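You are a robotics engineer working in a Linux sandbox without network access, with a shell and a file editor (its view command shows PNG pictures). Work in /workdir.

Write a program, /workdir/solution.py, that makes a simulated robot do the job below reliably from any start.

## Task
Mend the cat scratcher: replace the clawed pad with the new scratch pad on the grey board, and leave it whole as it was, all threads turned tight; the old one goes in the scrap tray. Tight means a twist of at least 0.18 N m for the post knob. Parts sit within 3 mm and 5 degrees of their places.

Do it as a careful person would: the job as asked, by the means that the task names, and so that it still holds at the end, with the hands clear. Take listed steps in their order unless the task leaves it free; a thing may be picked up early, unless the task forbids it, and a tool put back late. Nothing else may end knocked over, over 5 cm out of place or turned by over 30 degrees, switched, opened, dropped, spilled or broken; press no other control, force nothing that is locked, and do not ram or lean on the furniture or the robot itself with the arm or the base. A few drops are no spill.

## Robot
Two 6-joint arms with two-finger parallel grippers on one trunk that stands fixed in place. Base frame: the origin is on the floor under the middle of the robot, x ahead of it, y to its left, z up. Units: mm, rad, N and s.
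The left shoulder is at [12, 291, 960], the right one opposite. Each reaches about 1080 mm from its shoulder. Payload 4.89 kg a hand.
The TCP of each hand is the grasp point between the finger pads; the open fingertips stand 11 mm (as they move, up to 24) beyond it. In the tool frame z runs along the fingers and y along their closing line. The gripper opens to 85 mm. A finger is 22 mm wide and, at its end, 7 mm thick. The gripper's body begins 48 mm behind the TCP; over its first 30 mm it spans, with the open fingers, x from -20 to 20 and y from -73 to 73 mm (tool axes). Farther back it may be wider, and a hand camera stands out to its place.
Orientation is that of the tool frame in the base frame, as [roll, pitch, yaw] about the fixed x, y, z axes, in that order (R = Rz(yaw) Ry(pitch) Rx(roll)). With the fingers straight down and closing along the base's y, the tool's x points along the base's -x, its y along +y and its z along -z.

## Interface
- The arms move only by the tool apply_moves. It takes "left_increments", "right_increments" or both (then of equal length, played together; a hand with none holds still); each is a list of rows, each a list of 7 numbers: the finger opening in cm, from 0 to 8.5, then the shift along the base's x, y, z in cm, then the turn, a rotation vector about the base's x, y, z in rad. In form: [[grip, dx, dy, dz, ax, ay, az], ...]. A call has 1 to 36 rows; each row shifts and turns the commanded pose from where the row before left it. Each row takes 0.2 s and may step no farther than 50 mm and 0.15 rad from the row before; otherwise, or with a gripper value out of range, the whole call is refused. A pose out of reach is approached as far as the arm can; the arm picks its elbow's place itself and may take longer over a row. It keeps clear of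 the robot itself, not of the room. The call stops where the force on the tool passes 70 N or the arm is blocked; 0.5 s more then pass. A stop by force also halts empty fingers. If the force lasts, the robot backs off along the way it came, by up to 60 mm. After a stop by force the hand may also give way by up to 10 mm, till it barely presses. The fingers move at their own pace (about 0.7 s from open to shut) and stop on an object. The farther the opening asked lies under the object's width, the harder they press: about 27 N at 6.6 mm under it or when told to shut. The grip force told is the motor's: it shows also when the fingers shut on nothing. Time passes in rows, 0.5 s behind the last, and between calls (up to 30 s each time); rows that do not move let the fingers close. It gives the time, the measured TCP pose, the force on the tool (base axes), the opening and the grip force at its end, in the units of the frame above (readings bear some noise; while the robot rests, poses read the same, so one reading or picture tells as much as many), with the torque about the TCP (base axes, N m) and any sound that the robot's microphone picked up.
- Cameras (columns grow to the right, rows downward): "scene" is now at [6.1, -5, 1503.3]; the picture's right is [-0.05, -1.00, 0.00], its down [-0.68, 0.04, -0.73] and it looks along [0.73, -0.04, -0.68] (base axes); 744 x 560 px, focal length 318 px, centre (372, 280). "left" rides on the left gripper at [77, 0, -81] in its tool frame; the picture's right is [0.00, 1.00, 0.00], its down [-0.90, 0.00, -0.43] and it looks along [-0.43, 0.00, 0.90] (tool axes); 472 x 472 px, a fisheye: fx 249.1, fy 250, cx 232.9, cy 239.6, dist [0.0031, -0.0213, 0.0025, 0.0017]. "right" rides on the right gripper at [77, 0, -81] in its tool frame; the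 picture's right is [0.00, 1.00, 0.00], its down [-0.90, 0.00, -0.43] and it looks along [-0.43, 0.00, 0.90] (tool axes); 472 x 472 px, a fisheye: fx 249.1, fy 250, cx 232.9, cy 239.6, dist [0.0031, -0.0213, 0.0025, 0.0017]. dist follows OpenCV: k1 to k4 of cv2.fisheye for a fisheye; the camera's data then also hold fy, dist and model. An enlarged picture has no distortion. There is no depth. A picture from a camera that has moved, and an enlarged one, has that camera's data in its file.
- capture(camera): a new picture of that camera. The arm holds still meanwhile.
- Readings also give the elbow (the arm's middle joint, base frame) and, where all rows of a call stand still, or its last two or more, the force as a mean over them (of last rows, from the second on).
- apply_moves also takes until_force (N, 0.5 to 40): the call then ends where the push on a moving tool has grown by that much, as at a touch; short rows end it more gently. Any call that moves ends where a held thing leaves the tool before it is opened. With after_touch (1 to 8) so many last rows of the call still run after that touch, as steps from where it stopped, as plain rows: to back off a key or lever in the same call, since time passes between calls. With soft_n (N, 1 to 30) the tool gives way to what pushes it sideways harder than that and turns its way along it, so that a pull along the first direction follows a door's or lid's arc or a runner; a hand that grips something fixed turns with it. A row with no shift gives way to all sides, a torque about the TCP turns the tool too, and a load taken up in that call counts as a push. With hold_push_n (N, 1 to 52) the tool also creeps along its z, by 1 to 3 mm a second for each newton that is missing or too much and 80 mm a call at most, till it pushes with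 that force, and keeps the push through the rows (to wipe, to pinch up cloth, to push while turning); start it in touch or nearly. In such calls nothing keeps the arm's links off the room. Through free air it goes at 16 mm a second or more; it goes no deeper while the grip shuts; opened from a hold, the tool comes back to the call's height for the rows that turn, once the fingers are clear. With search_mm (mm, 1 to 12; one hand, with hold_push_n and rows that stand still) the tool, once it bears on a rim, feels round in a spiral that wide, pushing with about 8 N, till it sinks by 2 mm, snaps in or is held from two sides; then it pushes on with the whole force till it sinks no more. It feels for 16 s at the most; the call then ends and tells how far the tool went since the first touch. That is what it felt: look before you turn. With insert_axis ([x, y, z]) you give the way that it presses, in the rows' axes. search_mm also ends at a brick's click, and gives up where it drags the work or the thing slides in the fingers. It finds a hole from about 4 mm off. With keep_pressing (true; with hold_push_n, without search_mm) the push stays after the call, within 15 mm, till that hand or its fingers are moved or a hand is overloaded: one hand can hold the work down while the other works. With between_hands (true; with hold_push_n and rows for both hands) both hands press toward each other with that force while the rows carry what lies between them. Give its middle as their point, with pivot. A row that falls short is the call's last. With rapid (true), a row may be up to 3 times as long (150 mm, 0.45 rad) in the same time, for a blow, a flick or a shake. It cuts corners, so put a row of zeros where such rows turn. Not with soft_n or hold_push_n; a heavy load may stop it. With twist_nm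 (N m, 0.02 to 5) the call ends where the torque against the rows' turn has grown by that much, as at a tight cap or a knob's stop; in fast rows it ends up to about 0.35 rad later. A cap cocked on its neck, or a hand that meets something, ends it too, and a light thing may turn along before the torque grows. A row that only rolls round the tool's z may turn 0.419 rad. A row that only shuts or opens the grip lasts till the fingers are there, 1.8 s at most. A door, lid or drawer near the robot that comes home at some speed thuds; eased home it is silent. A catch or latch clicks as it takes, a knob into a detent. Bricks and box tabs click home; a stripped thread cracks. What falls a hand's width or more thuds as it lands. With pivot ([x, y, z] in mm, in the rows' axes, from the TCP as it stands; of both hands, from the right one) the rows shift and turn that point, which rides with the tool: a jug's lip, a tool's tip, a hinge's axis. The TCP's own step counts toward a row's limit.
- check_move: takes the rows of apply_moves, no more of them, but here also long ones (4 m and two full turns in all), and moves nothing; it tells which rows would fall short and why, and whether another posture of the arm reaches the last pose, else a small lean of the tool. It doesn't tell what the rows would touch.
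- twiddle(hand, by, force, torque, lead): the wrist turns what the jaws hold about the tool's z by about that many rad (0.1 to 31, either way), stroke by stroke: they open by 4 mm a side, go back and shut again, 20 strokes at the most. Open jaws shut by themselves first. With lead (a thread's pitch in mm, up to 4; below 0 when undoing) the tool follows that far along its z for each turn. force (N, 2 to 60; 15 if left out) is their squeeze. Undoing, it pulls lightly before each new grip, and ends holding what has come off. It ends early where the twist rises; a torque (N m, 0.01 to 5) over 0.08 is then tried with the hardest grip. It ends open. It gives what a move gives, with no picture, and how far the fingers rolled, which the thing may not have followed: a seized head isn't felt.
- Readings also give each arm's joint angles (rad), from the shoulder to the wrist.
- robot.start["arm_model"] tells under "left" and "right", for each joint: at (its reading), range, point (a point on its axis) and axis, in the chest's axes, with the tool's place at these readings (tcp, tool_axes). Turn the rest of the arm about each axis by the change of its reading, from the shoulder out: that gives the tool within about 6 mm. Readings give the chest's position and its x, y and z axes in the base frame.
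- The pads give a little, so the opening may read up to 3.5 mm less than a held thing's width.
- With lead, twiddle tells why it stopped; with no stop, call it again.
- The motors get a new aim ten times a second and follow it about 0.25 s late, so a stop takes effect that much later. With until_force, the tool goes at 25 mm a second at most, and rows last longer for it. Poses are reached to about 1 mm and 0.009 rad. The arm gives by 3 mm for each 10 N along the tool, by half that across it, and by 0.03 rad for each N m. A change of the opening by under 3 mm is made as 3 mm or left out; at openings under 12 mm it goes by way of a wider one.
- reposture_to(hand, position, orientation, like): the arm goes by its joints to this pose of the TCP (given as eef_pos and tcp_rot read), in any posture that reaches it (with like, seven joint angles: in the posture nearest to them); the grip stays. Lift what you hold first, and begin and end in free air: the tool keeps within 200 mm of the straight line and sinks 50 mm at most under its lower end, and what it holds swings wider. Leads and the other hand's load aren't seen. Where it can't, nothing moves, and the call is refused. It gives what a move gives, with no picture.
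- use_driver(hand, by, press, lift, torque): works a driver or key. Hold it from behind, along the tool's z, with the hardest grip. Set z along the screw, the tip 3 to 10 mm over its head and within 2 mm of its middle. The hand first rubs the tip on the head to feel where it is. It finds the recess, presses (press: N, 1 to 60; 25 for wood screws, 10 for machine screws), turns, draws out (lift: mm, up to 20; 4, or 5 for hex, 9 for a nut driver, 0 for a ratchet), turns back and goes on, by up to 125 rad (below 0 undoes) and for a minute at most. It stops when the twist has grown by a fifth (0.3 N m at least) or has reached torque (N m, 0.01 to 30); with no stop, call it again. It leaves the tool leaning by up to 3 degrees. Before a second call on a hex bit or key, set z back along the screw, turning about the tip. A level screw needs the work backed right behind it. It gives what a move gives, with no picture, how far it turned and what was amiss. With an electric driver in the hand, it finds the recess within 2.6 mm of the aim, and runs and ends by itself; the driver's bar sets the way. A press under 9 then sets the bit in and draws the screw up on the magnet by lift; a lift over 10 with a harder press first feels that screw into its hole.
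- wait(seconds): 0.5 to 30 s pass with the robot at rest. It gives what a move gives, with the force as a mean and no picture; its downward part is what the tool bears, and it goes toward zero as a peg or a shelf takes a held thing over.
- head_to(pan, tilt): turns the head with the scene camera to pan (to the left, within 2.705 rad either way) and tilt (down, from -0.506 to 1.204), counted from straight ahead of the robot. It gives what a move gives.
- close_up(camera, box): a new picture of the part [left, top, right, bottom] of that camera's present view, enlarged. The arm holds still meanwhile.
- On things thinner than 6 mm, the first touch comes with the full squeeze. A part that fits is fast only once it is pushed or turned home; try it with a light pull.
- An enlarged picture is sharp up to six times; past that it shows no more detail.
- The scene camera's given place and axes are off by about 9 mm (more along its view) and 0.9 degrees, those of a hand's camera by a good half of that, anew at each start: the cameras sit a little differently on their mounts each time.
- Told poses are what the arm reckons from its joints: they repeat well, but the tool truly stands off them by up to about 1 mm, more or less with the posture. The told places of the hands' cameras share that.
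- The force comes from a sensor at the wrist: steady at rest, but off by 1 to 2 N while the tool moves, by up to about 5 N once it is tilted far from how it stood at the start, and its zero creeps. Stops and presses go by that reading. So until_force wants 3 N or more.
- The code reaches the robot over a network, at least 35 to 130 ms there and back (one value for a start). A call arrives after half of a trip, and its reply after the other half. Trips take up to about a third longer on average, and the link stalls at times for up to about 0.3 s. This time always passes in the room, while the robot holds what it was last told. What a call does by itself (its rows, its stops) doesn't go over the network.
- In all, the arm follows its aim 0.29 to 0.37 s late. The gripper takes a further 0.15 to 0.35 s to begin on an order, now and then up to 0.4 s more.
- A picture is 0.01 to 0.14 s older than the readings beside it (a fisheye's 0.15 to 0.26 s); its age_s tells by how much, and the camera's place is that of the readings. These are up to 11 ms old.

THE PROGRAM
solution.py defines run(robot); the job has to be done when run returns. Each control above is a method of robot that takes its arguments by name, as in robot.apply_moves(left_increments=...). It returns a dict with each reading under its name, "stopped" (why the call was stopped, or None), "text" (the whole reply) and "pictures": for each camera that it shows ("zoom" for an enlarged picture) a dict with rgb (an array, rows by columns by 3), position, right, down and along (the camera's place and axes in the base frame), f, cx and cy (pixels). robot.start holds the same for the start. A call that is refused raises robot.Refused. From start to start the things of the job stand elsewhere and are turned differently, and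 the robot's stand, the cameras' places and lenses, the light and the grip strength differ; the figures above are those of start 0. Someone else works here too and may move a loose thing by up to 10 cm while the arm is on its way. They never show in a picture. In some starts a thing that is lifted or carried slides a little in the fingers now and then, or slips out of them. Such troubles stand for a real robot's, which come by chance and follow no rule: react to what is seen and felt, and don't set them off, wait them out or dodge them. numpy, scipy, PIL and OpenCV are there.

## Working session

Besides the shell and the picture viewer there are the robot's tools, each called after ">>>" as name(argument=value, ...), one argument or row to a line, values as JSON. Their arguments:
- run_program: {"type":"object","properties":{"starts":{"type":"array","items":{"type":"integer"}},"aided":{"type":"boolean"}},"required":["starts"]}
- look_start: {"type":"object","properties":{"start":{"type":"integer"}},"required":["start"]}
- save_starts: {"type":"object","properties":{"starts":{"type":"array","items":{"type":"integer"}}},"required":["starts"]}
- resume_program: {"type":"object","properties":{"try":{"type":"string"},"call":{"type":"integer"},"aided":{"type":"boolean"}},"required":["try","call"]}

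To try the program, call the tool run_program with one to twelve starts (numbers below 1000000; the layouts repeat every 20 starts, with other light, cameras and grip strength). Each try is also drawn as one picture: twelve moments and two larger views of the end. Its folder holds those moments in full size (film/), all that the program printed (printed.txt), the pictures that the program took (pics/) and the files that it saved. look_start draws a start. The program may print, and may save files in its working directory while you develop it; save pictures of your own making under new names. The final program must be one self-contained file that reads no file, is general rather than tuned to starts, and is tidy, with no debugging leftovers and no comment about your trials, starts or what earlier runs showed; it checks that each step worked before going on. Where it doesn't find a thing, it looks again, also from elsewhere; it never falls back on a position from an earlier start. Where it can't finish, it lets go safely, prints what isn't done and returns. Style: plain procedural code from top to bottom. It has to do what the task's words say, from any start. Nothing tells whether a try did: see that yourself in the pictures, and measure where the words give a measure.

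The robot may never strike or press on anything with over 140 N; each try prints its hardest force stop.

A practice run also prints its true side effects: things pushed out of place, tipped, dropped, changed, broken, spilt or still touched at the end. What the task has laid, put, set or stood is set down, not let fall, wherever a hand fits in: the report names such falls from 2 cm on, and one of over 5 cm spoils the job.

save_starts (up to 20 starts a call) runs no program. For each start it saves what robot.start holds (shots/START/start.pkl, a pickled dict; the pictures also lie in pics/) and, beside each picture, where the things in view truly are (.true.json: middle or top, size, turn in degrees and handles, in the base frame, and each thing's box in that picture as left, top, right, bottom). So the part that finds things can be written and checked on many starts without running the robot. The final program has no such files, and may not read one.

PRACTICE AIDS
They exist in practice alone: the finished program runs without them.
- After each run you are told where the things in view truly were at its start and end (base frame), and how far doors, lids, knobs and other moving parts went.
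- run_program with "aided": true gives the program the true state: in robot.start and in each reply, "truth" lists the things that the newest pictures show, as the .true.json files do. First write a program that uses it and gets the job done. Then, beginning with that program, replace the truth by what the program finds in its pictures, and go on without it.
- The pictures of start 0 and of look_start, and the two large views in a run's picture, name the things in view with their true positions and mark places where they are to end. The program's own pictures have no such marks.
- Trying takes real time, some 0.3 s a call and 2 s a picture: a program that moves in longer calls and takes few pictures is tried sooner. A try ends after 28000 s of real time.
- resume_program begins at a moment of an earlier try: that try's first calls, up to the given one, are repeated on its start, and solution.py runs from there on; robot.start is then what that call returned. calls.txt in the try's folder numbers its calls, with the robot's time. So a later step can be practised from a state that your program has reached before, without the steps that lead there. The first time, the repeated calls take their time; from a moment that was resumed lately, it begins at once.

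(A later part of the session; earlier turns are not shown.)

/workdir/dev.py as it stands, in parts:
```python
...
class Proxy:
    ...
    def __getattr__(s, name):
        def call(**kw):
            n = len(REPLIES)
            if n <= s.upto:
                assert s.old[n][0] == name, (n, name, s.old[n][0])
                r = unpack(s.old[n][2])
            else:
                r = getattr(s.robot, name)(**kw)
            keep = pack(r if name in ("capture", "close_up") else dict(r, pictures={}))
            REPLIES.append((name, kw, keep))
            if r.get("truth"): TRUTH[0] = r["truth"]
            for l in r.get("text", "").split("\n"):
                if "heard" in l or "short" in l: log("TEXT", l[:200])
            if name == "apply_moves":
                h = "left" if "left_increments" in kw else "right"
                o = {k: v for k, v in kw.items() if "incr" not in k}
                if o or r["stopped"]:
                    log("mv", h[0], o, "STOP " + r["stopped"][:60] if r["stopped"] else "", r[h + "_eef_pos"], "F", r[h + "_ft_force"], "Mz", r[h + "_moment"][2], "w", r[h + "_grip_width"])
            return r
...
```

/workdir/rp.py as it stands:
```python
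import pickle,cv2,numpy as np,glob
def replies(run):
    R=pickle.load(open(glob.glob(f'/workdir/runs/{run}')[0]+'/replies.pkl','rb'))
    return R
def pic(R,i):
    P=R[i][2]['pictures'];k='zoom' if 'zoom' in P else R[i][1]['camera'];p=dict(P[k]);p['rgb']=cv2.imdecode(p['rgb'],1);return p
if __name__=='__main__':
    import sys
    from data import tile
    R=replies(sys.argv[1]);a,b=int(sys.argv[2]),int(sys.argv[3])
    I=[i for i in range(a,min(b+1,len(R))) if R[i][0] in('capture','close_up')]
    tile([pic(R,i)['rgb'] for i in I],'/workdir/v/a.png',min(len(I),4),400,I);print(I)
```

```bash
cd /workdir; python - <<'E'
from rp import *
import glob
def show(run,a,b):
  R=replies(run)
  for i in range(a,b):
    n,kw,r=R[i]
    T=[(t['centre'][2],t['yaw'],t.get('tilt')) for t in r.get('truth') or [] if 'base' in t['name'] or 'knob' in t['name']]
    if n=='apply_moves':
        h='left' if 'left_increments' in kw else 'right'
        rows=np.array(kw[h+'_increments']); 
        if rows[0,0]<3: print(i,len(rows),rows[:,[3,6]].sum(0).round(2).tolist(),r[h+'_eef_pos'][2],r[h+'_ft_force'],r[h+'_moment'],bool(r['stopped']),T)
show('017_start118',36,50); print(); show('017_start118',92,109); print(); show('017_start107',90,107); print(); show('017_start117',100,116)
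print(replies('017_start118')[107][2]['text'][:900])
E
```

```text
36 1 [0.0, 0.0] 1011.8 [-0.1, 0.9, -0.6] [-0.13, -0.02, 0.0] False [(844.0, -66.0, 0), (949.0, -66.0, 0)]
37 34 [-4.98, 0.0] 988.9 [-1.1, 0.6, 0.4] [-0.08, -0.11, 0.02] True [(844.0, -66.0, 0), (949.0, -66.0, 0)]
38 3 [1.43, 0.0] 1003.2 [-0.5, 0.2, -0.2] [-0.04, -0.07, -0.01] False [(844.0, -66.0, 0), (949.0, -66.0, 0)]
46 1 [0.0, 0.0] 961.5 [0.5, -2.4, -0.5] [0.03, -0.07, 0.0] False [(844.0, -66.0, 0), (949.0, -66.0, 0)]
47 1 [-0.3, 0.0] 961.4 [-0.7, -2.2, 5.5] [-0.09, 0.0, -0.03] False [(844.0, -66.0, 0), (949.0, -66.0, 0)]
48 6 [0.01, 0.6] 961.2 [-1.2, 0.8, 5.2] [-0.09, 0.01, -0.03] False [(844.0, -66.0, 0), (949.0, -33.0, 0)]
49 13 [0.1, 5.0] 962.0 [-3.8, -1.7, 3.7] [0.01, -0.09, -0.03] False [(844.0, -66.0, 0), (950.0, -108.0, 0)]

92 1 [0.0, 0.0] 966.7 [0.1, -3.1, -0.8] [-0.05, -0.07, 0.0] False [(844.0, -66.0, 0), (955.0, 94.0, 0)]
93 1 [-0.3, 0.0] 966.6 [-0.2, -3.2, 4.5] [0.0, 0.01, 0.02] False [(844.0, -66.0, 0), (955.0, 94.0, 0)]
94 2 [0.01, 0.6] 966.7 [-0.4, -1.7, 4.8] [0.02, 0.11, -0.03] False [(844.0, -66.0, 0), (955.0, 128.0, 0)]
95 13 [0.1, 5.0] 968.0 [-0.6, -3.5, 3.2] [-0.12, -0.1, -0.03] False [(844.0, -66.0, 0), (956.0, 54.0, 0)]
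102 1 [0.0, 0.0] 967.8 [1.4, -1.8, -0.6] [-0.05, -0.04, 0.03] False [(844.0, -66.0, 0), (956.0, 54.0, 0)]
103 1 [-0.3, 0.0] 967.7 [0.2, -3.3, 4.6] [0.0, -0.01, 0.05] False [(844.0, -66.0, 0), (956.0, 54.0, 0)]
104 2 [0.01, 0.6] 967.7 [-0.1, -2.1, 5.6] [-0.05, 0.12, -0.02] False [(844.0, -66.0, 0), (956.0, 88.0, 0)]
105 13 [0.1, 5.0] 968.2 [0.6, -2.0, 2.6] [-0.19, 0.01, -0.01] False [(844.0, -66.0, 0), (957.0, 14.0, 0)]
106 2 [0.3, 0.0] 969.0 [0.1, -2.1, -1.2] [-0.22, -0.01, 0.0] False [(844.0, -66.0, 0), (958.0, 14.0, 0)]
107 11 [1.0, 0.0] 974.2 [-1.1, -0.4, 0.8] [-0.04, -0.11, 0.0] True [(844.0, -66.0, 0), (963.0, 14.0, 1)]
108 3 [-0.52, 0.0] 968.4 [-0.5, -2.4, 1.4] [-0.1, -0.03, 0.05] False [(844.0, -66.0, 0), (957.0, 14.0, 0)]

92 1 [0.0, 0.0] 968.5 [0.6, -0.5, -0.2] [-0.02, -0.04, -0.02] False [(844.0, -112.0, 0), (955.0, 46.0, 0)]
93 1 [-0.3, 0.0] 968.5 [-0.1, -0.3, 4.9] [-0.07, 0.02, -0.03] False [(844.0, -112.0, 0), (955.0, 46.0, 0)]
94 2 [0.01, 0.6] 968.6 [-4.2, -0.9, 5.4] [-0.03, 0.02, -0.04] False [(844.0, -112.0, 0), (955.0, 80.0, 0)]
95 13 [0.1, 5.0] 969.4 [-1.0, -2.2, 5.4] [-0.01, -0.05, -0.05] False [(844.0, -112.0, 0), (956.0, 7.0, 0)]
100 1 [0.0, 0.0] 968.1 [-3.3, -0.6, -0.3] [0.04, -0.03, -0.01] False [(844.0, -112.0, 0), (956.0, 7.0, 0)]
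101 1 [-0.3, 0.0] 968.0 [-4.6, -0.6, 3.5] [0.02, 0.02, -0.01] False [(844.0, -112.0, 0), (956.0, 7.0, 0)]
102 2 [0.01, 0.6] 968.1 [-3.8, -0.6, 4.0] [0.02, 0.01, -0.03] False [(844.0, -112.0, 0), (956.0, 41.0, 0)]
103 13 [0.1, 5.0] 969.0 [-4.5, -0.6, 3.0] [0.0, 0.03, -0.01] False [(844.0, -112.0, 0), (957.0, -32.0, 0)]
104 2 [0.3, 0.0] 969.8 [-0.9, 0.2, -0.9] [-0.02, -0.03, 0.0] False [(844.0, -112.0, 0), (958.0, -32.0, 0)]
105 11 [1.0, 0.0] 979.9 [-0.2, 0.4, -0.7] [-0.07, -0.01, -0.02] False [(844.0, -112.0, 0), (968.0, -32.0, 0)]
106 4 [1.88, 0.0] 998.5 [0.2, 0.0, -1.3] [0.0, 0.04, -0.02] False [(844.0, -112.0, 0), (987.0, -32.0, 0)]

101 1 [0.0, 0.0] 966.6 [-0.2, 0.8, -0.6] [0.04, -0.01, 0.01] False [(844.0, -72.0, 0), (956.0, 53.0, 0)]
102 1 [-0.3, 0.0] 966.6 [-0.4, 0.2, 4.8] [0.07, 0.07, 0.04] False [(844.0, -72.0, 0), (956.0, 53.0, 0)]
103 2 [0.01, 0.6] 966.7 [-0.2, 0.5, 4.8] [0.06, 0.1, -0.03] False [(844.0, -72.0, 0), (956.0, 87.0, 0)]
104 13 [0.1, 5.0] 967.7 [-0.2, 0.5, 2.9] [0.03, 0.05, -0.02] False [(844.0, -72.0, 0), (957.0, 14.0, 0)]
109 1 [0.0, 0.0] 967.6 [0.2, -0.2, -0.5] [0.0, 0.03, -0.01] False [(844.0, -72.0, 0), (957.0, 14.0, 0)]
110 1 [-0.3, 0.0] 967.6 [0.0, -0.1, 4.7] [0.05, 0.08, -0.01] False [(844.0, -72.0, 0), (957.0, 14.0, 0)]
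111 2 [0.01, 0.6] 967.6 [-0.3, -0.2, 4.7] [0.05, 0.08, -0.01] False [(844.0, -72.0, 0), (957.0, 48.0, 0)]
112 13 [0.1, 5.0] 967.6 [0.4, 0.1, 3.2] [0.03, 0.11, -0.02] False [(844.0, -72.0, 0), (957.0, -26.0, 0)]
113 2 [0.3, 0.0] 968.9 [-0.4, 0.3, -0.8] [0.05, 0.02, -0.01] False [(844.0, -72.0, 0), (958.0, -25.0, 0)]
114 11 [1.0, 0.0] 979.1 [0.1, -0.5, -0.5] [0.05, 0.03, -0.01] False [(844.0, -72.0, 0), (968.0, -25.0, 0)]
115 4 [1.92, 0.0] 998.1 [0.5, -0.6, -1.5] [0.06, 0.08, -0.01] False [(844.0, -72.0, 0), (987.0, -25.0, 0)]
time: 195.2
left_eef_pos: [766.8, 75.1, 974.2]
left_tcp_rot: [3.136, -0.003, -0.628]
left_ft_force: [-1.1, -0.4, 0.8]
left_moment: [-0.04, -0.11, 0.0]
left_grip_width: 37.6
left_gripper_force: 31.8
left_joint angles: [0.281, 0.74, 0.0, 0.977, 1.719, 1.564, 2.794]
left_elbow: [334.0, 334.1, 1274.0]
right_eef_pos: [400.0, -600.5, 1061.4]
right_tcp_rot: [-3.141, 0.007, 2.641]
right_ft_force: [-0.2, 0.4, 0.3]
right_moment: [-0.07, -0.01, 0.01]
right_grip_width: 85.2
right_gripper_force: 0.1
right_joint angles: [-0.845, -0.305, 0.0, 2.037, 1.738, 1.569, -0.344]
right_elbow: [-20.1, -319.8, 1365.1]
left joints allow a turn about the tool's z of: [5.76, -0.175]
chest position: [0.1, 0.1, 960.1]
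chest axes: [[1.0, 0.0, 0.0], [0.0, 1.0, 0.0], [0.0, 0.0, 1.0]]
head pan, tilt: [0.002, 0.752]
stopped in row 7 (left hand): the force on the tool changed by as much as was asked; the commanded pose now 
```

```bash
cd /workdir && wc -l core.py && sed -n 1,420p core.py
```

```text
1164 core.py
"""Mends the cat scratcher: takes it apart down to the clawed pad, puts that pad in the scrap
tray, fits the new one and builds the scratcher up again as it was.

Lengths are in mm, angles in rad. A thing's pose is [x, y, z, yaw, roll, pitch] of the middle of
its underside. A hand's own axes are: x the way its camera looks, y the closing line, z up the arm.
"""
from types import SimpleNamespace

import cv2
import numpy as np
from scipy.ndimage import gaussian_filter1d
from scipy.optimize import least_squares
from scipy.spatial.transform import Rotation

# The robot.
SIDE = {"left": 1, "right": -1}
TOOL_TO_HAND = Rotation.from_euler("xyz", [np.pi, 0, np.pi])
UP = np.array([0.0, 0.0, 1.0])
SHUT_FINGERTIPS = 24.0
ROLL_RANGE = 2.8
FINGER_ROOM = 20.0
GENTLE, HARD = 5.5, 14.0  # How far under a thing's width the fingers are told to shut.

# The scratcher. job.post is the knob's seat, on the post's axis.
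BASE_RADIUS = 105.0
SEAT_HEIGHT = 194.0
STUD_LENGTH = 14.0
THREAD_PITCH = 1.25
THREAD_LENGTH = 8.0
TIGHT_TWIST = 0.28
PRESS = 3.0

job = SimpleNamespace()


class Retry(Exception):
    """The step in hand did not work and has to begin again with a fresh look."""


class GiveUp(Exception):
    """The job cannot be finished."""


# ---------------------------------------------------------------- shapes

def solid(profile, half=(0, 0)):
    """Points on rings of (radius, height), drawn apart by half into a rounded box."""
    angle = (np.arange(72) + 0.5) * np.pi / 36
    ring = np.c_[np.cos(angle), np.sin(angle)]
    return np.vstack([np.c_[r * ring + np.sign(ring) * half, np.full(72, z)] for r, z in profile])


KNOB_SHAPE = [(solid([(19, 0), (19, 22), (10, 30.7)]), "red")]
CAP_SHAPE = KNOB_SHAPE + [(solid([(26, -14), (26, 0)]), "teal")]
COLLAR_SHAPE = [(solid([(26, 0), (26, 14)]), "teal")]
PAD_SHAPE = [(solid([(27, 0), (27, 30)], (48, 0)), "tan"), (solid([(12.75, 30)]), "hole")]
STUD_SHAPE = [(solid([(4, -1), (4, 13.3), (3.4, 14)]), "steel")]
TRAY_SHAPE = [(solid([(10, 0), (10, 35)], (94, 59)), "red")]


def new_thing(name, shape, grip_height=0.0, offsets=(0.0,), roughness=1.0):
    """A thing to find and move. grip is where the TCP holds it, from the middle of its underside,
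    and offsets are the places along it where it can be held, the best first."""
    length, width, height = shape[0][0].max(0)
    radius = width if width < 30 else 10
    return SimpleNamespace(name=name, shape=shape, colour=shape[0][1], roughness=roughness,
                           grip=np.array([offsets[0], 0, grip_height]), offsets=list(offsets),
                           radius=radius, height=height, is_round=length < width + 1,
                           half=np.array([length, width]) - radius, pose=None, on_post=False,
                           seat=None, yaw=0.0, beneath=0.0)


def new_pad(name):
    return new_thing(name, PAD_SHAPE, 26, (35.0, 0.0, -35.0))


def wrap(angle, period=2 * np.pi):
    return (angle + period / 2) % period - period / 2


def about_z(yaw):
    return Rotation.from_rotvec(yaw * UP)


def upright(position, yaw=0.0):
    return np.array([*position, yaw, 0, 0], float)


def turn_of(pose):
    return Rotation.from_rotvec([pose[4], pose[5], 0]) * about_z(pose[3])


def placed(points, pose):
    return turn_of(pose).apply(points) + pose[:3]


def apart(a, b):
    """Level distance."""
    return np.linalg.norm(np.asarray(a)[..., :2] - np.asarray(b)[..., :2], axis=-1)


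def gap_to(points, thing, pose):
    """Level distance of points from a thing's outline, below zero within it."""
    local = (points[..., :2] - pose[:2]) @ about_z(pose[3]).as_matrix()[:2, :2]
    return np.linalg.norm(np.maximum(np.abs(local) - thing.half, 0), axis=-1) - thing.radius


# ---------------------------------------------------------------- pictures

def view_of(picture):
    return SimpleNamespace(
        rgb=np.asarray(picture["rgb"], np.float32), eye=np.array(picture["position"], float),
        axes=np.array([picture["right"], picture["down"], picture["along"]], float),
        focal=np.array([picture["f"], picture.get("fy", picture["f"])]),
        middle=np.array([picture["cx"], picture["cy"]]),
        fisheye=picture["dist"] if picture.get("model") == "fisheye" else None)


def corrected(view, error):
    """The view with its camera shifted and turned by error, given in the camera's axes."""
    view = SimpleNamespace(**vars(view))
    view.eye = view.eye + error[:3] @ view.axes
    view.axes = Rotation.from_rotvec(error[3:]).as_matrix() @ view.axes
    return view


def project(view, points):
    local = (np.asarray(points, float) - view.eye) @ view.axes.T
    aside = np.hypot(local[..., 0], local[..., 1]) + 1e-9
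    angle = np.arctan2(aside, local[..., 2])
    if view.fisheye is None:
        spread = np.tan(np.minimum(angle, 1.5))
    else:
        spread = angle * (1 + sum(k * angle ** (2 * i + 2) for i, k in enumerate(view.fisheye)))
    return view.middle + view.focal * local[..., :2] * (spread / aside)[..., None]


def ray_through(view, pixel):
    offset = (pixel - view.middle) / view.focal
    spread = np.linalg.norm(offset) + 1e-9
    ray = np.r_[offset, 1 if view.fisheye is None else spread / np.tan(spread)] @ view.axes
    return ray / np.linalg.norm(ray)


def colours_at(view, pixels):
    pixels = pixels.astype(np.float32)
    return cv2.remap(view.rgb, pixels[..., 0], pixels[..., 1], cv2.INTER_LINEAR)


def tint(rgb, colour):
    """How much of a colour there is, whatever the brightness."""
    r, g, b = np.moveaxis(np.log(rgb + 12), -1, 0)
    return {"red": r - g, "teal": g - r, "warm": r - b,
            "tan": np.clip(g - b, 0.25, 0.55), "steel": -np.hypot(r - g, g - b)}[colour]


def plan_view(view, centre, radius, cell):
    """A level grid of points round centre, and the colours seen at them."""
    steps = np.arange(-radius, radius + cell / 2, cell)
    grid = np.stack(np.meshgrid(centre[0] + steps, centre[1] + steps, centre[2], indexing="ij"), -1)[:, :, 0]
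    return grid, colours_at(view, project(view, grid))


def outline(view, cloud, pose):
    """Points spread along a convex solid's outline, their pixels and the outward normals there."""
    world = placed(cloud, pose)
    rays = world - view.eye
    ahead = rays.mean(0) / np.linalg.norm(rays.mean(0))
    flat = rays @ np.linalg.svd(ahead[None])[2][1:].T / (rays @ ahead)[:, None]
    hull = cv2.convexHull(np.float32(1000 * flat), returnPoints=False)[:, 0]
    hull = np.append(hull, hull[0])
    run = np.r_[0, np.cumsum(np.linalg.norm(np.diff(project(view, world[hull]), axis=0), axis=1) + 1e-6)]
    marks = np.linspace(0, run[-1], 120, endpoint=False)
    points = np.stack([np.interp(marks, run, cloud[hull, k]) for k in range(3)], 1)
    pixels = project(view, placed(points, pose))
    along = np.roll(pixels, -1, 0) - np.roll(pixels, 1, 0)
    normals = along[:, ::-1] * [1, -1] / (np.linalg.norm(along, axis=1)[:, None] + 1e-9)
    return points, pixels, normals * np.sign(np.sum(normals * (pixels - pixels.mean(0))))


def edges(view, cloud, colour, pose, reach):
    """For each outline point, the best edge of the right colour within reach pixels, and its weight."""
    points, pixels, normals = outline(view, cloud, pose)
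    count = int(2 * reach) + 3
    steps = np.arange(-count - 8, count + 9) / 2
    strips = colours_at(view, pixels[:, None] + steps[:, None] * normals[:, None])
    soft = gaussian_filter1d(strips, 2, axis=1)
    inner, outer = soft[:, 2:-14], soft[:, 14:-2]
    strength = np.linalg.norm(gaussian_filter1d(strips, 2, axis=1, order=1), axis=2)[:, 8:-8]
    strength /= soft.mean((1, 2))[:, None] + 20
    if colour in ("tan", "hole"):
        strength *= np.clip((tint(inner if colour == "tan" else outer, "warm") - 0.25) / 0.2, 0, 1)
    else:
        strength *= np.clip((tint(inner, colour) - tint(outer, colour)) / 0.25, 0, 1)
    best = np.clip(np.argmax(strength * np.exp(-2 * (steps[8:-8] / count) ** 2), axis=1), 1, 2 * count - 1)
    before, peak, after = (strength[np.arange(len(best)), best + k] for k in (-1, 0, 1))
    shift = steps[8 + best] + 0.25 * np.clip((after - before) / np.maximum(2 * peak - before - after, 1e-9), -2, 2)
    inside = np.all((pixels > 4) & (pixels < np.array(view.rgb.shape[1::-1]) - 5), axis=1)
    return points, pixels + shift[:, None] * normals, normals, np.clip(peak / 0.03 - 0.15, 0, 1) * inside


def fit(view, shape, guess, leeway, reach, roughness=1.0, hidden=None):
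    """Fits a shape's outline to the picture's edges. leeway tells how far each figure of the pose
    may be off. Returns the pose and the share of the outline that the edges bear out."""
    guess, leeway = np.array(guess, float), np.array(leeway, float)
    free = leeway > 0
    pose = guess.copy()
    scale = view.focal[0] / np.linalg.norm(guess[:3] + shape[0][0].mean(0) - view.eye)
    for span in np.maximum([reach, reach, reach / 2, reach / 4, 0], roughness) * scale:
        found = [edges(view, cloud, colour, pose, span) for cloud, colour in shape]
        points, pixels, normals, weights = (np.concatenate(column) for column in zip(*found))
        shown = np.ones(len(points), bool) if hidden is None else ~hidden(placed(points, pose))
        weights = weights * shown

        def gaps(change):
            pose[free] = guess[free] + change * leeway[free]
            return np.sum((project(view, placed(points, pose)) - pixels) * normals, axis=1)

        def cost(change):
            misses = gaps(change) / max(span / 5, 0.5)
            return np.r_[np.sign(misses) * np.sqrt(weights * np.log1p(misses ** 2)), change]

        left = gaps(least_squares(cost, (pose - guess)[free] / leeway[free], max_nfev=12).x)
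    return pose, np.sum(weights * (np.abs(left) < max(0.5 * roughness * scale, 1))) / max(shown.sum(), 1)


def best_fit(fits):
    return max(fits, key=lambda result: result[1])


def spot_cap(view):
    """The knob's seat, from the largest red blob on a teal one that has their shape; else None."""
    redness = tint(cv2.GaussianBlur(view.rgb, (0, 0), 1), "red")
    redness -= np.median(redness)
    from_teal = cv2.distanceTransform(np.uint8(redness > -0.3), cv2.DIST_L2, 3)
    count, labels, stats, middles = cv2.connectedComponentsWithStats(np.uint8(redness > 0.4))
    for blob in sorted(range(1, count), key=lambda i: -stats[i, cv2.CC_STAT_AREA])[:12]:
        area = stats[blob, cv2.CC_STAT_AREA]
        if area > 30 and np.mean(from_teal[labels == blob] < 3 + np.sqrt(area) / 10) > 0.03:
            guess = view.eye + ray_through(view, middles[blob]) * view.focal[0] * np.sqrt(1400 / area) - 14 * UP
            pose, support = fit(view, CAP_SHAPE, upright(guess), [40, 40, 40, 0, 0, 0], 10)
            if support > 0.5 and pose[2] > 300:
                return pose[:3]
    return None


def likely_poses(view, thing, centre, radius):
    """Where, within radius and at centre's height, a patch has the thing's colour and outline."""
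    size = np.linalg.norm(thing.half) + thing.radius + 15
    grid, rgb = plan_view(view, centre + 0.7 * thing.height * UP, radius + size, 3)
    steps = np.arange(-(size // 3), size // 3 + 1) * 3
    patch = np.stack(np.meshgrid(steps, steps, indexing="ij"), -1)
    yaws = [0] if thing.is_round else np.arange(24) * np.pi / 24
    shade, scores = tint(rgb, thing.colour), []
    for yaw in yaws:
        gap = gap_to(patch, thing, upright([0, 0, 0], yaw))
        within, around = gap < -2, (gap > 3) & (gap < 14)
        scores.append(cv2.filter2D(shade, -1, within / within.sum() - around / around.sum()))
    score = np.max(scores, axis=0) * (apart(grid, centre) < radius)
    poses, least = [], max(0.06, 0.4 * score.max())
    while len(poses) < 10 and score.max() > least:
        peak = np.unravel_index(np.argmax(score), score.shape)
        poses.append(upright([*grid[peak][:2], centre[2]], yaws[np.argmax([s[peak] for s in scores])]))
        score[apart(grid, grid[peak]) < 55] = 0
    return poses


def is_clawed(view, pose):
    """Whether the top of the pad at pose is crossed by dark scratches."""
    grid = np.stack(np.meshgrid(np.arange(-62, 63), np.arange(-16, 17), 30.0, indexing="ij"), -1)[:, :, 0]
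    light = colours_at(view, project(view, placed(grid.reshape(-1, 3), pose)).reshape(125, 33, 2)).sum(2) + 30
    light = cv2.GaussianBlur(light, (0, 0), 0.7)
    scratched = light < 0.86 * cv2.morphologyEx(light, cv2.MORPH_CLOSE, np.ones((7, 1)))
    return max(scratched[:34].mean(), scratched[-34:].mean()) > 0.06


def map_bare_table(view):
    """Notes for each point of the table round the scratcher how far it is from any edge or thing."""
    grid, rgb = plan_view(view, [*job.post[:2], job.table], 700, 4)
    rgb = cv2.GaussianBlur(rgb, (0, 0), 1)
    looks = np.dstack([np.log(rgb.sum(2) + 30), tint(rgb, "red"), tint(rgb, "warm")])
    close = apart(grid, job.post) < 2 * BASE_RADIUS
    table = np.median(looks[close & (looks[..., 0] >= np.median(looks[close, 0]))], axis=0)
    bare = np.all(np.abs(looks - table) < [0.5, 0.1, 0.3], axis=2) & (np.hypot(*np.gradient(looks[..., 0])) < 0.07)

    def joined_to_scratcher(width):
        band = bare & (np.abs(grid[..., 1] - job.post[1]) < width)
        labels = cv2.connectedComponents(np.uint8(band), connectivity=4)[1]
        return np.isin(labels, np.flatnonzero(np.bincount(labels[band & close], minlength=1) > 100))

    # The floor can look like the table, and so does the table's front face.
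    bare = joined_to_scratcher(520) & (grid[..., 0] > grid[joined_to_scratcher(300), 0].min(initial=job.post[0]) - 10)
    bare[4:] &= bare[:-4].copy()
    job.grid = grid
    job.room = 4 * cv2.distanceTransform(np.pad(np.uint8(bare), 1), cv2.DIST_L2, 5)[1:-1, 1:-1]


# ---------------------------------------------------------------- arms

def hand_pose(hand):
    turn = Rotation.from_euler("xyz", job.reading[hand + "_tcp_rot"]) * TOOL_TO_HAND
    return np.array(job.reading[hand + "_eef_pos"], float), turn


def shoulder(hand):
    return np.array(job.reading["chest position"]) + [60, 420 * SIDE[hand], 0]


def spare_reach(hand, position):
    """How much farther than this a hand that points down could go."""
    rise = position[2] + 242 - shoulder(hand)[2]
    return np.hypot(np.sqrt(816 ** 2 - rise ** 2) + 100, 133) - apart(position, shoulder(hand))


def within_reach(hand, position):
    """The position, drawn toward the shoulder as far as need be."""
    inward = (shoulder(hand) - position) * [1, 1, 0] / apart(position, shoulder(hand))
    return position + inward * max(0, 8 - spare_reach(hand, position))


def easy_yaw(hand, position):
    """The hand's yaw with the last joint in the middle of its range."""
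    x, y, _ = position[:3] - shoulder(hand)
    return np.arctan2(y, x) + SIDE[hand] * np.arcsin(133 / np.hypot(x, y))


def yaw_and_lean(hand, position, turn):
    x, y, _ = turn.apply([0, 1, 0])
    middle = easy_yaw(hand, position)
    yaw = middle + wrap(np.arctan2(-x, y) - middle)
    return yaw, (turn * about_z(-yaw)).as_rotvec()


def is_gripping(hand):
    return job.reading[hand + "_gripper_force"] > 4


def play(hand, steps, **options):
    """Plays (shift, turn) steps. Returns whether they were cut short; raises Retry if a load is lost."""
    rows = [[float(v) for v in (job.opening[hand] / 10, *np.divide(shift, 10), *turn)] for shift, turn in steps]
    for first in range(0, len(rows), 36):
        job.reading = job.robot.apply_moves(**{hand + "_increments": rows[first:first + 36]}, **options)
        stopped = bool(job.reading["stopped"])
        if stopped:
            break
    if job.held:
        if stopped:
            job.reading = job.robot.wait(seconds=0.5)
        if not is_gripping(hand):
            lost, job.held = job.held, None
            lost.pose = np.r_[hand_pose(hand)[0][:2], lost.pose[2:]]
            raise Retry(f"the {lost.name} left the fingers")
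    return stopped


def still(count):
    return [(0 * UP, 0 * UP)] * count


def move(hand, position, turn=None, step=40, **options):
    """Goes straight to a pose. Returns whether a touch that was watched for ended the move."""
    here, now = hand_pose(hand)
    yaw, lean = yaw_and_lean(hand, here, now)
    end_yaw, end_lean = (yaw, lean) if turn is None else yaw_and_lean(hand, position, turn)
    swing = abs(end_yaw - yaw) + np.linalg.norm(end_lean - lean)
    count = int(max(np.linalg.norm(position - here) / step, swing / 0.14)) + 1
    path = [Rotation.from_rotvec(lean + (end_lean - lean) * k) * about_z(yaw + (end_yaw - yaw) * k)
            for k in np.linspace(0, 1, count + 1)]
    steps = [((position - here) / count, (b * a.inv()).as_rotvec()) for a, b in zip(path, path[1:])]
    stopped = play(hand, steps + still(0 if options else 2), **options)
    if stopped and not options:
        raise Retry("the arm was stopped on its way")
    return stopped


def settle_at(hand, position, turn):
    """Goes to a pose and takes out what is left of the arm's error."""
    for _ in range(3):
        move(hand, position, turn)
        if apart(hand_pose(hand)[0], position) < 0.35:
            break


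def move_to_height(hand, height, step=40, **options):
    return move(hand, np.r_[hand_pose(hand)[0][:2], height], step=step, **options)


def roll_to(hand, yaw):
    angle = yaw - yaw_and_lean(hand, *hand_pose(hand))[0]
    count = int(abs(angle) / 0.4) + 1
    play(hand, [(0 * UP, UP * angle / count)] * count + still(1))


def set_fingers(hand, opening):
    job.opening[hand] = opening
    play(hand, still(1))


def go_home(hand):
    home = shoulder(hand) + [340, 180 * SIDE[hand], 100]
    if apart(hand_pose(hand)[0], home) > 10:
        if hand_pose(hand)[0][2] < job.clear - 3:
            move_to_height(hand, job.clear)
        job.opening[hand] = 85
        move(hand, home, about_z(0.5 * SIDE[hand]))


def fly(hand, position, turn):
    """Goes to a pose over the top of everything, with the other arm out of the way."""
    if job.hand != hand:
        go_home(job.hand)
        job.hand = hand
    here = hand_pose(hand)[0]
    if apart(here, position) > 25 or (hand_pose(hand)[1] * turn.inv()).magnitude() > 0.3:
        if here[2] < job.clear - 3:
            move(hand, within_reach(hand, np.r_[here[:2], job.clear]))
        move(hand, within_reach(hand, np.r_[position[:2], max(position[2], job.clear)]), turn)
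    move(hand, position, turn)
```

```bash
cd /workdir && sed -n 420,800p core.py
```

```text
def look(camera, point=None, radius=None):
    """A picture from the corrected camera; with point and radius, an enlarged one of that part."""
    if point is None:
        picture = job.robot.capture(camera=camera)["pictures"][camera]
        job.whole[camera] = view_of(picture)
    else:
        whole = job.whole[camera]
        if camera in SIDE:
            position, turn = hand_pose(camera)
            whole.eye, whole.axes = position + turn.apply(job.mount[camera][0]), turn.apply(job.mount[camera][1])
        centre = project(corrected(whole, job.error[camera]), point)
        size = whole.focal[0] * np.arctan(radius / np.linalg.norm(point - whole.eye))
        centre = np.clip(centre, size, np.array(whole.rgb.shape[1::-1]) - 1 - size)
        box = [int(v) for v in (*(centre - size), *(centre + size))]
        picture = job.robot.close_up(camera=camera, box=box)["pictures"]["zoom"]
    return corrected(view_of(picture), job.error[camera])


# ---------------------------------------------------------------- finding things

def sight_cap(hand):
    """Sights the knob from several sides. Returns the views, each with the seat as it showed it."""
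    job.opening[hand] = 85
    yaw = easy_yaw(hand, job.post)
    fly(hand, within_reach(hand, job.post + about_z(yaw).apply([-40, 0, 140])), about_z(yaw))
    seat = spot_cap(look(hand))
    if seat is None:
        raise Retry("the knob is not in the hand camera's view")
    sightings = []
    for shift, roll in [(None, 0), (70, 0), (-70, 0), (0, -2.2), (0, 2.2), (0, 0)]:
        if shift is not None:
            move(hand, within_reach(hand, seat + about_z(yaw).apply([0, shift, 75])), about_z(yaw + roll))
        view = look(hand, seat + 10 * UP, 60)
        seen = spot_cap(view)
        if seen is not None:
            sightings.append((view, seen))
    return sightings


def solve_camera(sightings, height, height_error):
    """The camera's mounting error and the seat's place that make the sightings agree.
    A sighting that will not agree, as when a finger hides part of the knob, is left out."""
    def misses(x):
        rows = [x[:3] / 20, x[3:6] / 0.03, [0.3 * (x[8] - height) / height_error]]
        for view, seat in sightings:
            true = corrected(view, x[:6])
            seen = view.axes @ (seat - view.eye)
            miss = true.axes @ (x[6:] - true.eye) - seen
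            rows.append(miss - 0.6 * seen * (miss @ seen) / (seen @ seen))
        return np.concatenate(rows)

    sightings = list(sightings)
    while len(sightings) >= 4:
        result = least_squares(misses, np.r_[np.zeros(6), sightings[-1][1]])
        left = np.linalg.norm(result.fun[7:].reshape(-1, 3), axis=1)
        if left.max() < 1.5:
            return result.x[:6], result.x[6:]
        sightings.pop(np.argmax(left))
    raise Retry("the sightings of the knob disagree")


def survey():
    """Finds the scratcher, sets the cameras right on its knob and maps the table."""
    job.error = {camera: np.zeros(6) for camera in job.whole}
    for hand in SIDE:
        go_home(hand)
    for pan, tilt in [(0, 0.75), (0.3, 0.6), (-0.3, 0.6), (0, 1.0)]:
        job.reading = job.robot.head_to(pan=pan, tilt=tilt)
        scene = look("scene")
        seat = spot_cap(scene)
        seat = None if seat is None else spot_cap(look("scene", seat, 90))
        if seat is not None:
            break
    else:
        raise Retry("the scratcher is not in view")
    job.post, job.clear = seat, seat[2] + 90
    other, main = sorted(SIDE, key=lambda hand: spare_reach(hand, seat))
    sightings = {hand: sight_cap(hand) for hand in (other, main)}

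    # The pictures leave the height open, so the shut fingers feel for the knob's top.
    post = solve_camera(sightings[main], seat[2], 20)[1]
    touch = post + (job.knob.height + SHUT_FINGERTIPS) * UP
    move(main, touch + 25 * UP)
    set_fingers(main, 0)
    if not move(main, touch - 25 * UP, step=1.5, until_force=4):
        raise Retry("the fingers did not meet the knob")
    height = hand_pose(main)[0][2] - job.knob.height - SHUT_FINGERTIPS
    job.clear, job.table = height + 64, height - SEAT_HEIGHT
    move_to_height(main, job.clear + 5)
    for hand in (other, main):
        job.error[hand], job.post = solve_camera(sightings[hand], height, 0.3)
    job.main = main
    job.error["scene"][:3] = scene.axes @ (job.post - seat)
    scene = corrected(scene, job.error["scene"])
    map_bare_table(scene)
    for thing in (job.tray, job.new):
        seek(scene, thing, job.post, 600)


def refit(view, thing, guess, reach=8):
    """Fits a thing that lies loose near guess."""
    lean = 0.1 if thing.shape is PAD_SHAPE else 0.01
    pose, support = fit(view, thing.shape, guess, [15, 15, 5, 0.15 * (not thing.is_round), lean, lean],
                        reach, thing.roughness)
    if thing.roughness > 1:  # A rough outline tells the thing's distance badly.
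        pose = fit(view, thing.shape, np.r_[pose[:2], guess[2], pose[3], 0, 0],
                   [15, 15, 0.2, 0.15, 0, 0], reach, thing.roughness)[0]
    return pose, support


def seek(view, thing, centre, radius):
    """Looks for a loose thing in a view, and notes the best match, the nearer to where it was the better."""
    others = [t for t in job.things if t is not thing and t.shape is thing.shape and t.pose is not None]
    matches = []
    for rank, guess in enumerate(likely_poses(view, thing, np.r_[centre[:2], job.table + 3], radius)):
        pose, support = best_fit([refit(view, thing, guess, reach) for reach in (12, 4)])
        lies_free = -15 < pose[2] - job.table < 45 and apart(pose, job.post) > 70
        near = max(spare_reach(hand, pose[:3] + 120 * UP) for hand in SIDE) > -35
        if support > 0.72 and lies_free and near and all(apart(pose, other.pose) > 30 for other in others):
            strayed = 0 if thing.pose is None else apart(pose, thing.pose)
            matches.append((pose, support - 0.02 * rank - strayed / 2000))
    if matches:
        thing.pose, thing.on_post = best_fit(matches)[0], False
    return bool(matches)


def locate(thing):
    """Looks for a loose thing: where it was last, then with the head, then all round the scratcher."""
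    ring = [job.post + about_z(angle).apply([250, 0, 0]) for angle in (2, -2, 1, -1, 3.1)]
    for spot in ([] if thing.pose is None else [thing.pose]) + [None] + ring:
        if spot is None:
            go_home(job.hand)
            found = (seek(look("scene"), thing, job.post, 600)
                     and seek(look("scene", thing.pose[:3], 200), thing, thing.pose, 50))
        else:
            above = np.r_[spot[:2], job.clear]
            hand = max(SIDE, key=lambda h: min(spare_reach(h, above), 0) + (h == job.hand))
            job.opening[hand] = 85
            fly(hand, within_reach(hand, above), about_z(easy_yaw(hand, above)))
            found = seek(look(hand), thing, spot, 300)
        if found:
            return
    raise GiveUp(f"the {thing.name} is nowhere to be seen")


def sight_stud(hand):
    """Notes where the bare stud stands. Returns whether it was seen near where it was."""
    view = look(hand, job.post + 7 * UP, 30)
    guesses = [job.post + [x, y, 0] for x in (0, -6, 6) for y in (0, -6, 6)]
    pose, support = best_fit([fit(view, STUD_SHAPE, upright(guess), [5, 5, 0, 0, 0, 0], 3) for guess in guesses])
    if support > 0.55:
        job.post = pose[:3]
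    return support > 0.55


def find_post(hand):
    """Finds the stud again from above when the scratcher has been moved."""
    base = new_thing("base", [(solid([(BASE_RADIUS, 0), (BASE_RADIUS, 30)]), "tan")], roughness=4)
    base.radius, base.half = BASE_RADIUS, np.zeros(2)
    for side in (140, -140, 0):
        yaw = easy_yaw(hand, job.post)
        fly(hand, within_reach(hand, job.post + about_z(yaw).apply([40, side, 120])), about_z(yaw))
        view, before = look(hand), job.post
        for guess in likely_poses(view, base, np.r_[before[:2], job.table], 160)[:2]:
            job.post = np.r_[fit(view, base.shape, guess, [20, 20, 0, 0, 0, 0], 25, 4)[0][:2], before[2]]
            if sight_stud(hand):
                return
        job.post = before
    raise GiveUp("the post is nowhere to be seen")


def fit_on_post(view, thing, height, yaws):
    """Fits a thing that sits on the post at that height, from each of the yaws."""
    leeway = [0.5, 0.5, 0, 0.3, 0, 0] if not thing.is_round else [2, 2, 2, 0, 0, 0]
    return best_fit([fit(view, thing.shape[:1], upright([*job.post[:2], height], yaw), leeway, 9,
                         1.5 * thing.roughness) for yaw in yaws])


def study_post(hand, thing):
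    """Looks whether a thing is uppermost on the post, and notes its pose if so. Returns the view."""
    job.opening[hand] = 85
    for _ in range(3):
        yaw = easy_yaw(hand, job.post) if thing.pose is None else grip_yaw(hand, thing, thing.pose)[0]
        above = np.r_[job.post[:2], job.clear] + about_z(yaw).apply(thing.grip * [1, 0, 0])
        fly(hand, within_reach(hand, above), about_z(yaw))
        if thing is not job.knob and not sight_stud(hand):
            find_post(hand)
            continue
        view = look(hand)
        pose, support = fit_on_post(view, thing, thing.seat, [0] if thing.is_round else np.arange(12) * np.pi / 12)
        as_noted = thing.on_post and not thing.is_round and abs(wrap(pose[3] - thing.pose[3], np.pi)) < 0.1
        thing.on_post = support > (0.3 if as_noted else 0.45)
        if not thing.on_post:
            return view
        thing.pose = pose
        if thing.is_round or abs(wrap(pose[3] - yaw, np.pi)) < 0.1:
            return view
    raise Retry(f"the {thing.name} could not be seen squarely")


def yaw_beneath(view, pad):
    """The yaw of the pad that crosses under this one."""
    rough = new_thing("pad", PAD_SHAPE, roughness=3)
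    return fit_on_post(view, rough, pad.seat - pad.height, pad.pose[3] + np.radians([60, 75, 90, 105, 120]))[0][3]


# ---------------------------------------------------------------- moving things

def room_at(points, but):
    """Level distance of points from the scratcher's base and from the loose things but one."""
    gaps = [gap_to(points, t, t.pose) for t in job.things if t is not but and t.pose is not None and not t.on_post]
    return np.min([apart(points, job.post) - BASE_RADIUS] + gaps, axis=0)


def grip_yaw(hand, thing, pose):
    """The best yaw for a hand that holds a thing at pose, and the reach it then has to spare."""
    middle = easy_yaw(hand, pose)
    yaws = middle + (np.linspace(-2.6, 2.6, 21) if thing.is_round else wrap(pose[3] - middle + np.array([0, np.pi])))
    options = []
    for yaw in yaws[np.abs(yaws - middle) < ROLL_RANGE - 0.1]:
        tcp = upright(pose[:3] + about_z(yaw).apply(thing.grip), yaw)
        on_post = apart(pose, job.post) < 15
        spare = spare_reach(hand, np.r_[tcp[:2], job.clear if on_post else tcp[2] + 100])
        merit = min(spare, 25) - 3 * abs(yaw - middle)
        if not on_post:
            fingers = placed([[0, side * (thing.radius + 15), 0] for side in (-1, 1)], tcp)
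            camera_and_body = placed([[-90, 0, 0], [0, 60, 0], [0, -60, 0]], tcp)
            merit += min(room_at(fingers, thing).min(), 20) + min(apart(camera_and_body, job.post).min(), 115)
        options.append((merit, yaw, spare))
    return max(options)[1:]


def reaches(hand, thing, pose):
    return grip_yaw(hand, thing, pose)[1] > 8


def choose_hand(thing, poses):
    """Sets where a thing is to be held, and returns a hand that then reaches it at all these poses."""
    deep = any(apart(pose, job.post) < 15 for pose in poses) and job.post[2] - thing.seat > 55
    for thing.grip[0] in thing.offsets:
        if deep and thing.grip[0] == 0:
            continue  # The stud would meet the gripper's body.
        for hand in sorted(SIDE, key=lambda hand: hand != job.main):
            if all(reaches(hand, thing, pose) for pose in poses):
                return hand
    return None


def choose_spot(thing, hands):
    """A bare spot beside or before the scratcher, for a thing that all these hands must reach; else None."""
    def least_along(room, reach):
        shifts = [np.rint(about_z(yaw).apply([k * reach / 4, 0, 0])[:2]).astype(int) for k in (-1, 0, 1)]
        return np.min([np.roll(room, shift, (0, 1)) for shift in shifts], axis=0)

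    room = np.min([room_at(job.grid, thing)] + [gap_to(job.grid, job.new, pose) for pose in job.kept_free], axis=0)
    usable = job.grid[..., 0] < job.post[0] + 70
    for hand in hands:
        stretch = apart(job.grid, shoulder(hand))
        usable &= (stretch > 450) & (stretch < spare_reach(hand, np.r_[shoulder(hand)[:2], job.clear]) - 10)
    options = []
    for yaw in [0] if thing.is_round else np.arange(12) * np.pi / 12:
        for_fingers = least_along(room, thing.half[0]) - thing.radius - FINGER_ROOM
        on_table = least_along(job.room, thing.half[0] / 2) - thing.radius
        merit = np.minimum(np.minimum(for_fingers, on_table), 25) - apart(job.grid, job.post) / 25
        merit[~usable | (for_fingers < -10) | (on_table < 2)] = -np.inf
        cell = np.unravel_index(np.argmax(merit), merit.shape)
        options.append((upright(job.grid[cell], yaw), merit[cell]))
    spot, merit = best_fit(options)
    return None if np.isinf(merit) else spot


def take(hand, thing):
    """Grips a thing and lifts it clear."""
    for _ in range(4):
        before = thing.pose
        if thing.on_post:
            study_post(hand, thing)
            seen = thing.on_post
        else:
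            yaw = grip_yaw(hand, thing, before)[0]
            job.opening[hand] = 85
            fly(hand, before[:3] + about_z(yaw).apply(thing.grip) + 85 * UP, about_z(yaw))
            seen = seek(look(hand), thing, before, 130)
        if not seen or not reaches(hand, thing, thing.pose):
            raise Retry(f"the {thing.name} is not where it was")
        if apart(before, thing.pose) < 8 and (thing.is_round or abs(wrap(before[3] - thing.pose[3], np.pi)) < 0.1):
            break
    else:
        raise Retry(f"the {thing.name} does not keep its place")

    if thing.on_post or not thing.is_round:
        yaw = grip_yaw(hand, thing, thing.pose)[0]
    turn = about_z(yaw)
    end = np.sign(np.cos(yaw - thing.pose[3]))
    grip_point = placed(thing.grip * [end, 1, 1], thing.pose)
    job.opening[hand] = 2 * thing.radius + 18
    settle_at(hand, np.r_[grip_point[:2], max(grip_point[2] + 45, hand_pose(hand)[0][2] * thing.on_post)], turn)
    blocked = move_to_height(hand, grip_point[2], step=5, until_force=6)
    move(hand, hand_pose(hand)[0] + 3 * UP if blocked else grip_point, turn)
    pose, support = fit(look(hand), thing.shape[:1], thing.pose, [5, 5, 2, 0.1 * (not thing.is_round), 0, 0],
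                        6, 1.5 * thing.roughness)
    if blocked or support < 0.45 or apart(pose, thing.pose) > 3 + 2 * thing.roughness:
        if blocked:
            thing.offsets.append(thing.offsets.pop(0))
        raise Retry(f"the fingers did not get round the {thing.name}")
    set_fingers(hand, 2 * thing.radius - GENTLE)
    if job.reading[hand + "_gripper_force"] < 15.5:
        set_fingers(hand, job.opening[hand] - 3)
    job.held = thing
    if thing.on_post:
        lift_off_post(hand)
    else:
        move_to_height(hand, grip_point[2] + 50, step=15)


def lift_off_post(hand):
    """Draws the held thing up off the post; if it jams, it is put back and let go."""
    thing, height = job.held, hand_pose(hand)[0][2]
    if move_to_height(hand, job.clear, step=4, until_force=6):
        move_to_height(hand, height, step=4, until_force=5)
        let_go(hand)
        raise Retry(f"the {thing.name} sticks on the post")


def pose_in_hand(hand):
    """The pose of the held thing in the hand's own axes; it may have slid since it was gripped."""
    thing = job.held
    position, turn = hand_pose(hand)
    view = look(hand, position - 10 * UP, 48) if thing.is_round else look(hand)
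    view.eye, view.axes = turn.inv().apply(view.eye - position), turn.inv().apply(view.axes)

    def behind_fingers(points):
        return (points[:, 0] > -13) & (np.abs(points[:, 1]) > thing.radius - 9) | (points[:, 0] > 50)

    # The fingers hide the knob's sides, so its outline does not tell its pitch.
    leeway = [8, 1, 3, 0.03 * (not thing.is_round), 0, 0.1 * (thing is not job.knob)]
    pose, support = fit(view, thing.shape, upright(-thing.grip), leeway, 8, thing.roughness, behind_fingers)
    if support < 0.7:
        pitches = (0,) if thing is job.knob else (0, -0.25, 0.25, -0.55, 0.55)
        guesses = [[*Rotation.from_rotvec([0, pitch, 0]).apply(slide - thing.grip), 0, 0, pitch]
                   for pitch in pitches for slide in ([0, 0, 0], [-10, 0, 0], [10, 0, 0], [0, 0, -10])]
        other, more = best_fit([fit(view, thing.shape, guess, leeway, 8, thing.roughness, behind_fingers)
                                for guess in guesses])
        if more > support + 0.05:
            pose, support = other, more
    return pose if support > 0.4 else upright(-thing.grip)


def hand_pose_for(goal, yaw, in_hand):
    """The pose of a hand that brings the thing it holds upright to the goal."""
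    turn = about_z(yaw) * turn_of(in_hand).inv()
    return goal[:3] - turn.apply(in_hand[:3]), turn


def let_go(hand):
    opening, job.held = 2 * job.held.radius + 18, None
    set_fingers(hand, opening)


def lower_onto(hand, goal, yaw):
    """Sets the held thing down from just over the goal. Returns whether it came to rest there."""
    thing = job.held
    position, turn = hand_pose_for(goal, yaw, pose_in_hand(hand))
    above = np.r_[position[:2], hand_pose(hand)[0][2]]
    move(hand, above, turn)
    touched = move(hand, position - 12 * UP, step=3, until_force=7)
    if not touched or hand_pose(hand)[0][2] > position[2] + 8:
        move(hand, above)
        return False
    let_go(hand)
    thing.pose, thing.on_post = upright(goal[:3], yaw), False
    job.opening[hand] = 2 * thing.radius + 18
    move_to_height(hand, position[2] + 85, step=20)
    if not seek(look(hand), thing, goal, 60):
        raise Retry(f"the {thing.name} is not where it was put")
    return True


def park(hand, spot=None):
    """Sets the held thing down on a bare spot of the table."""
```

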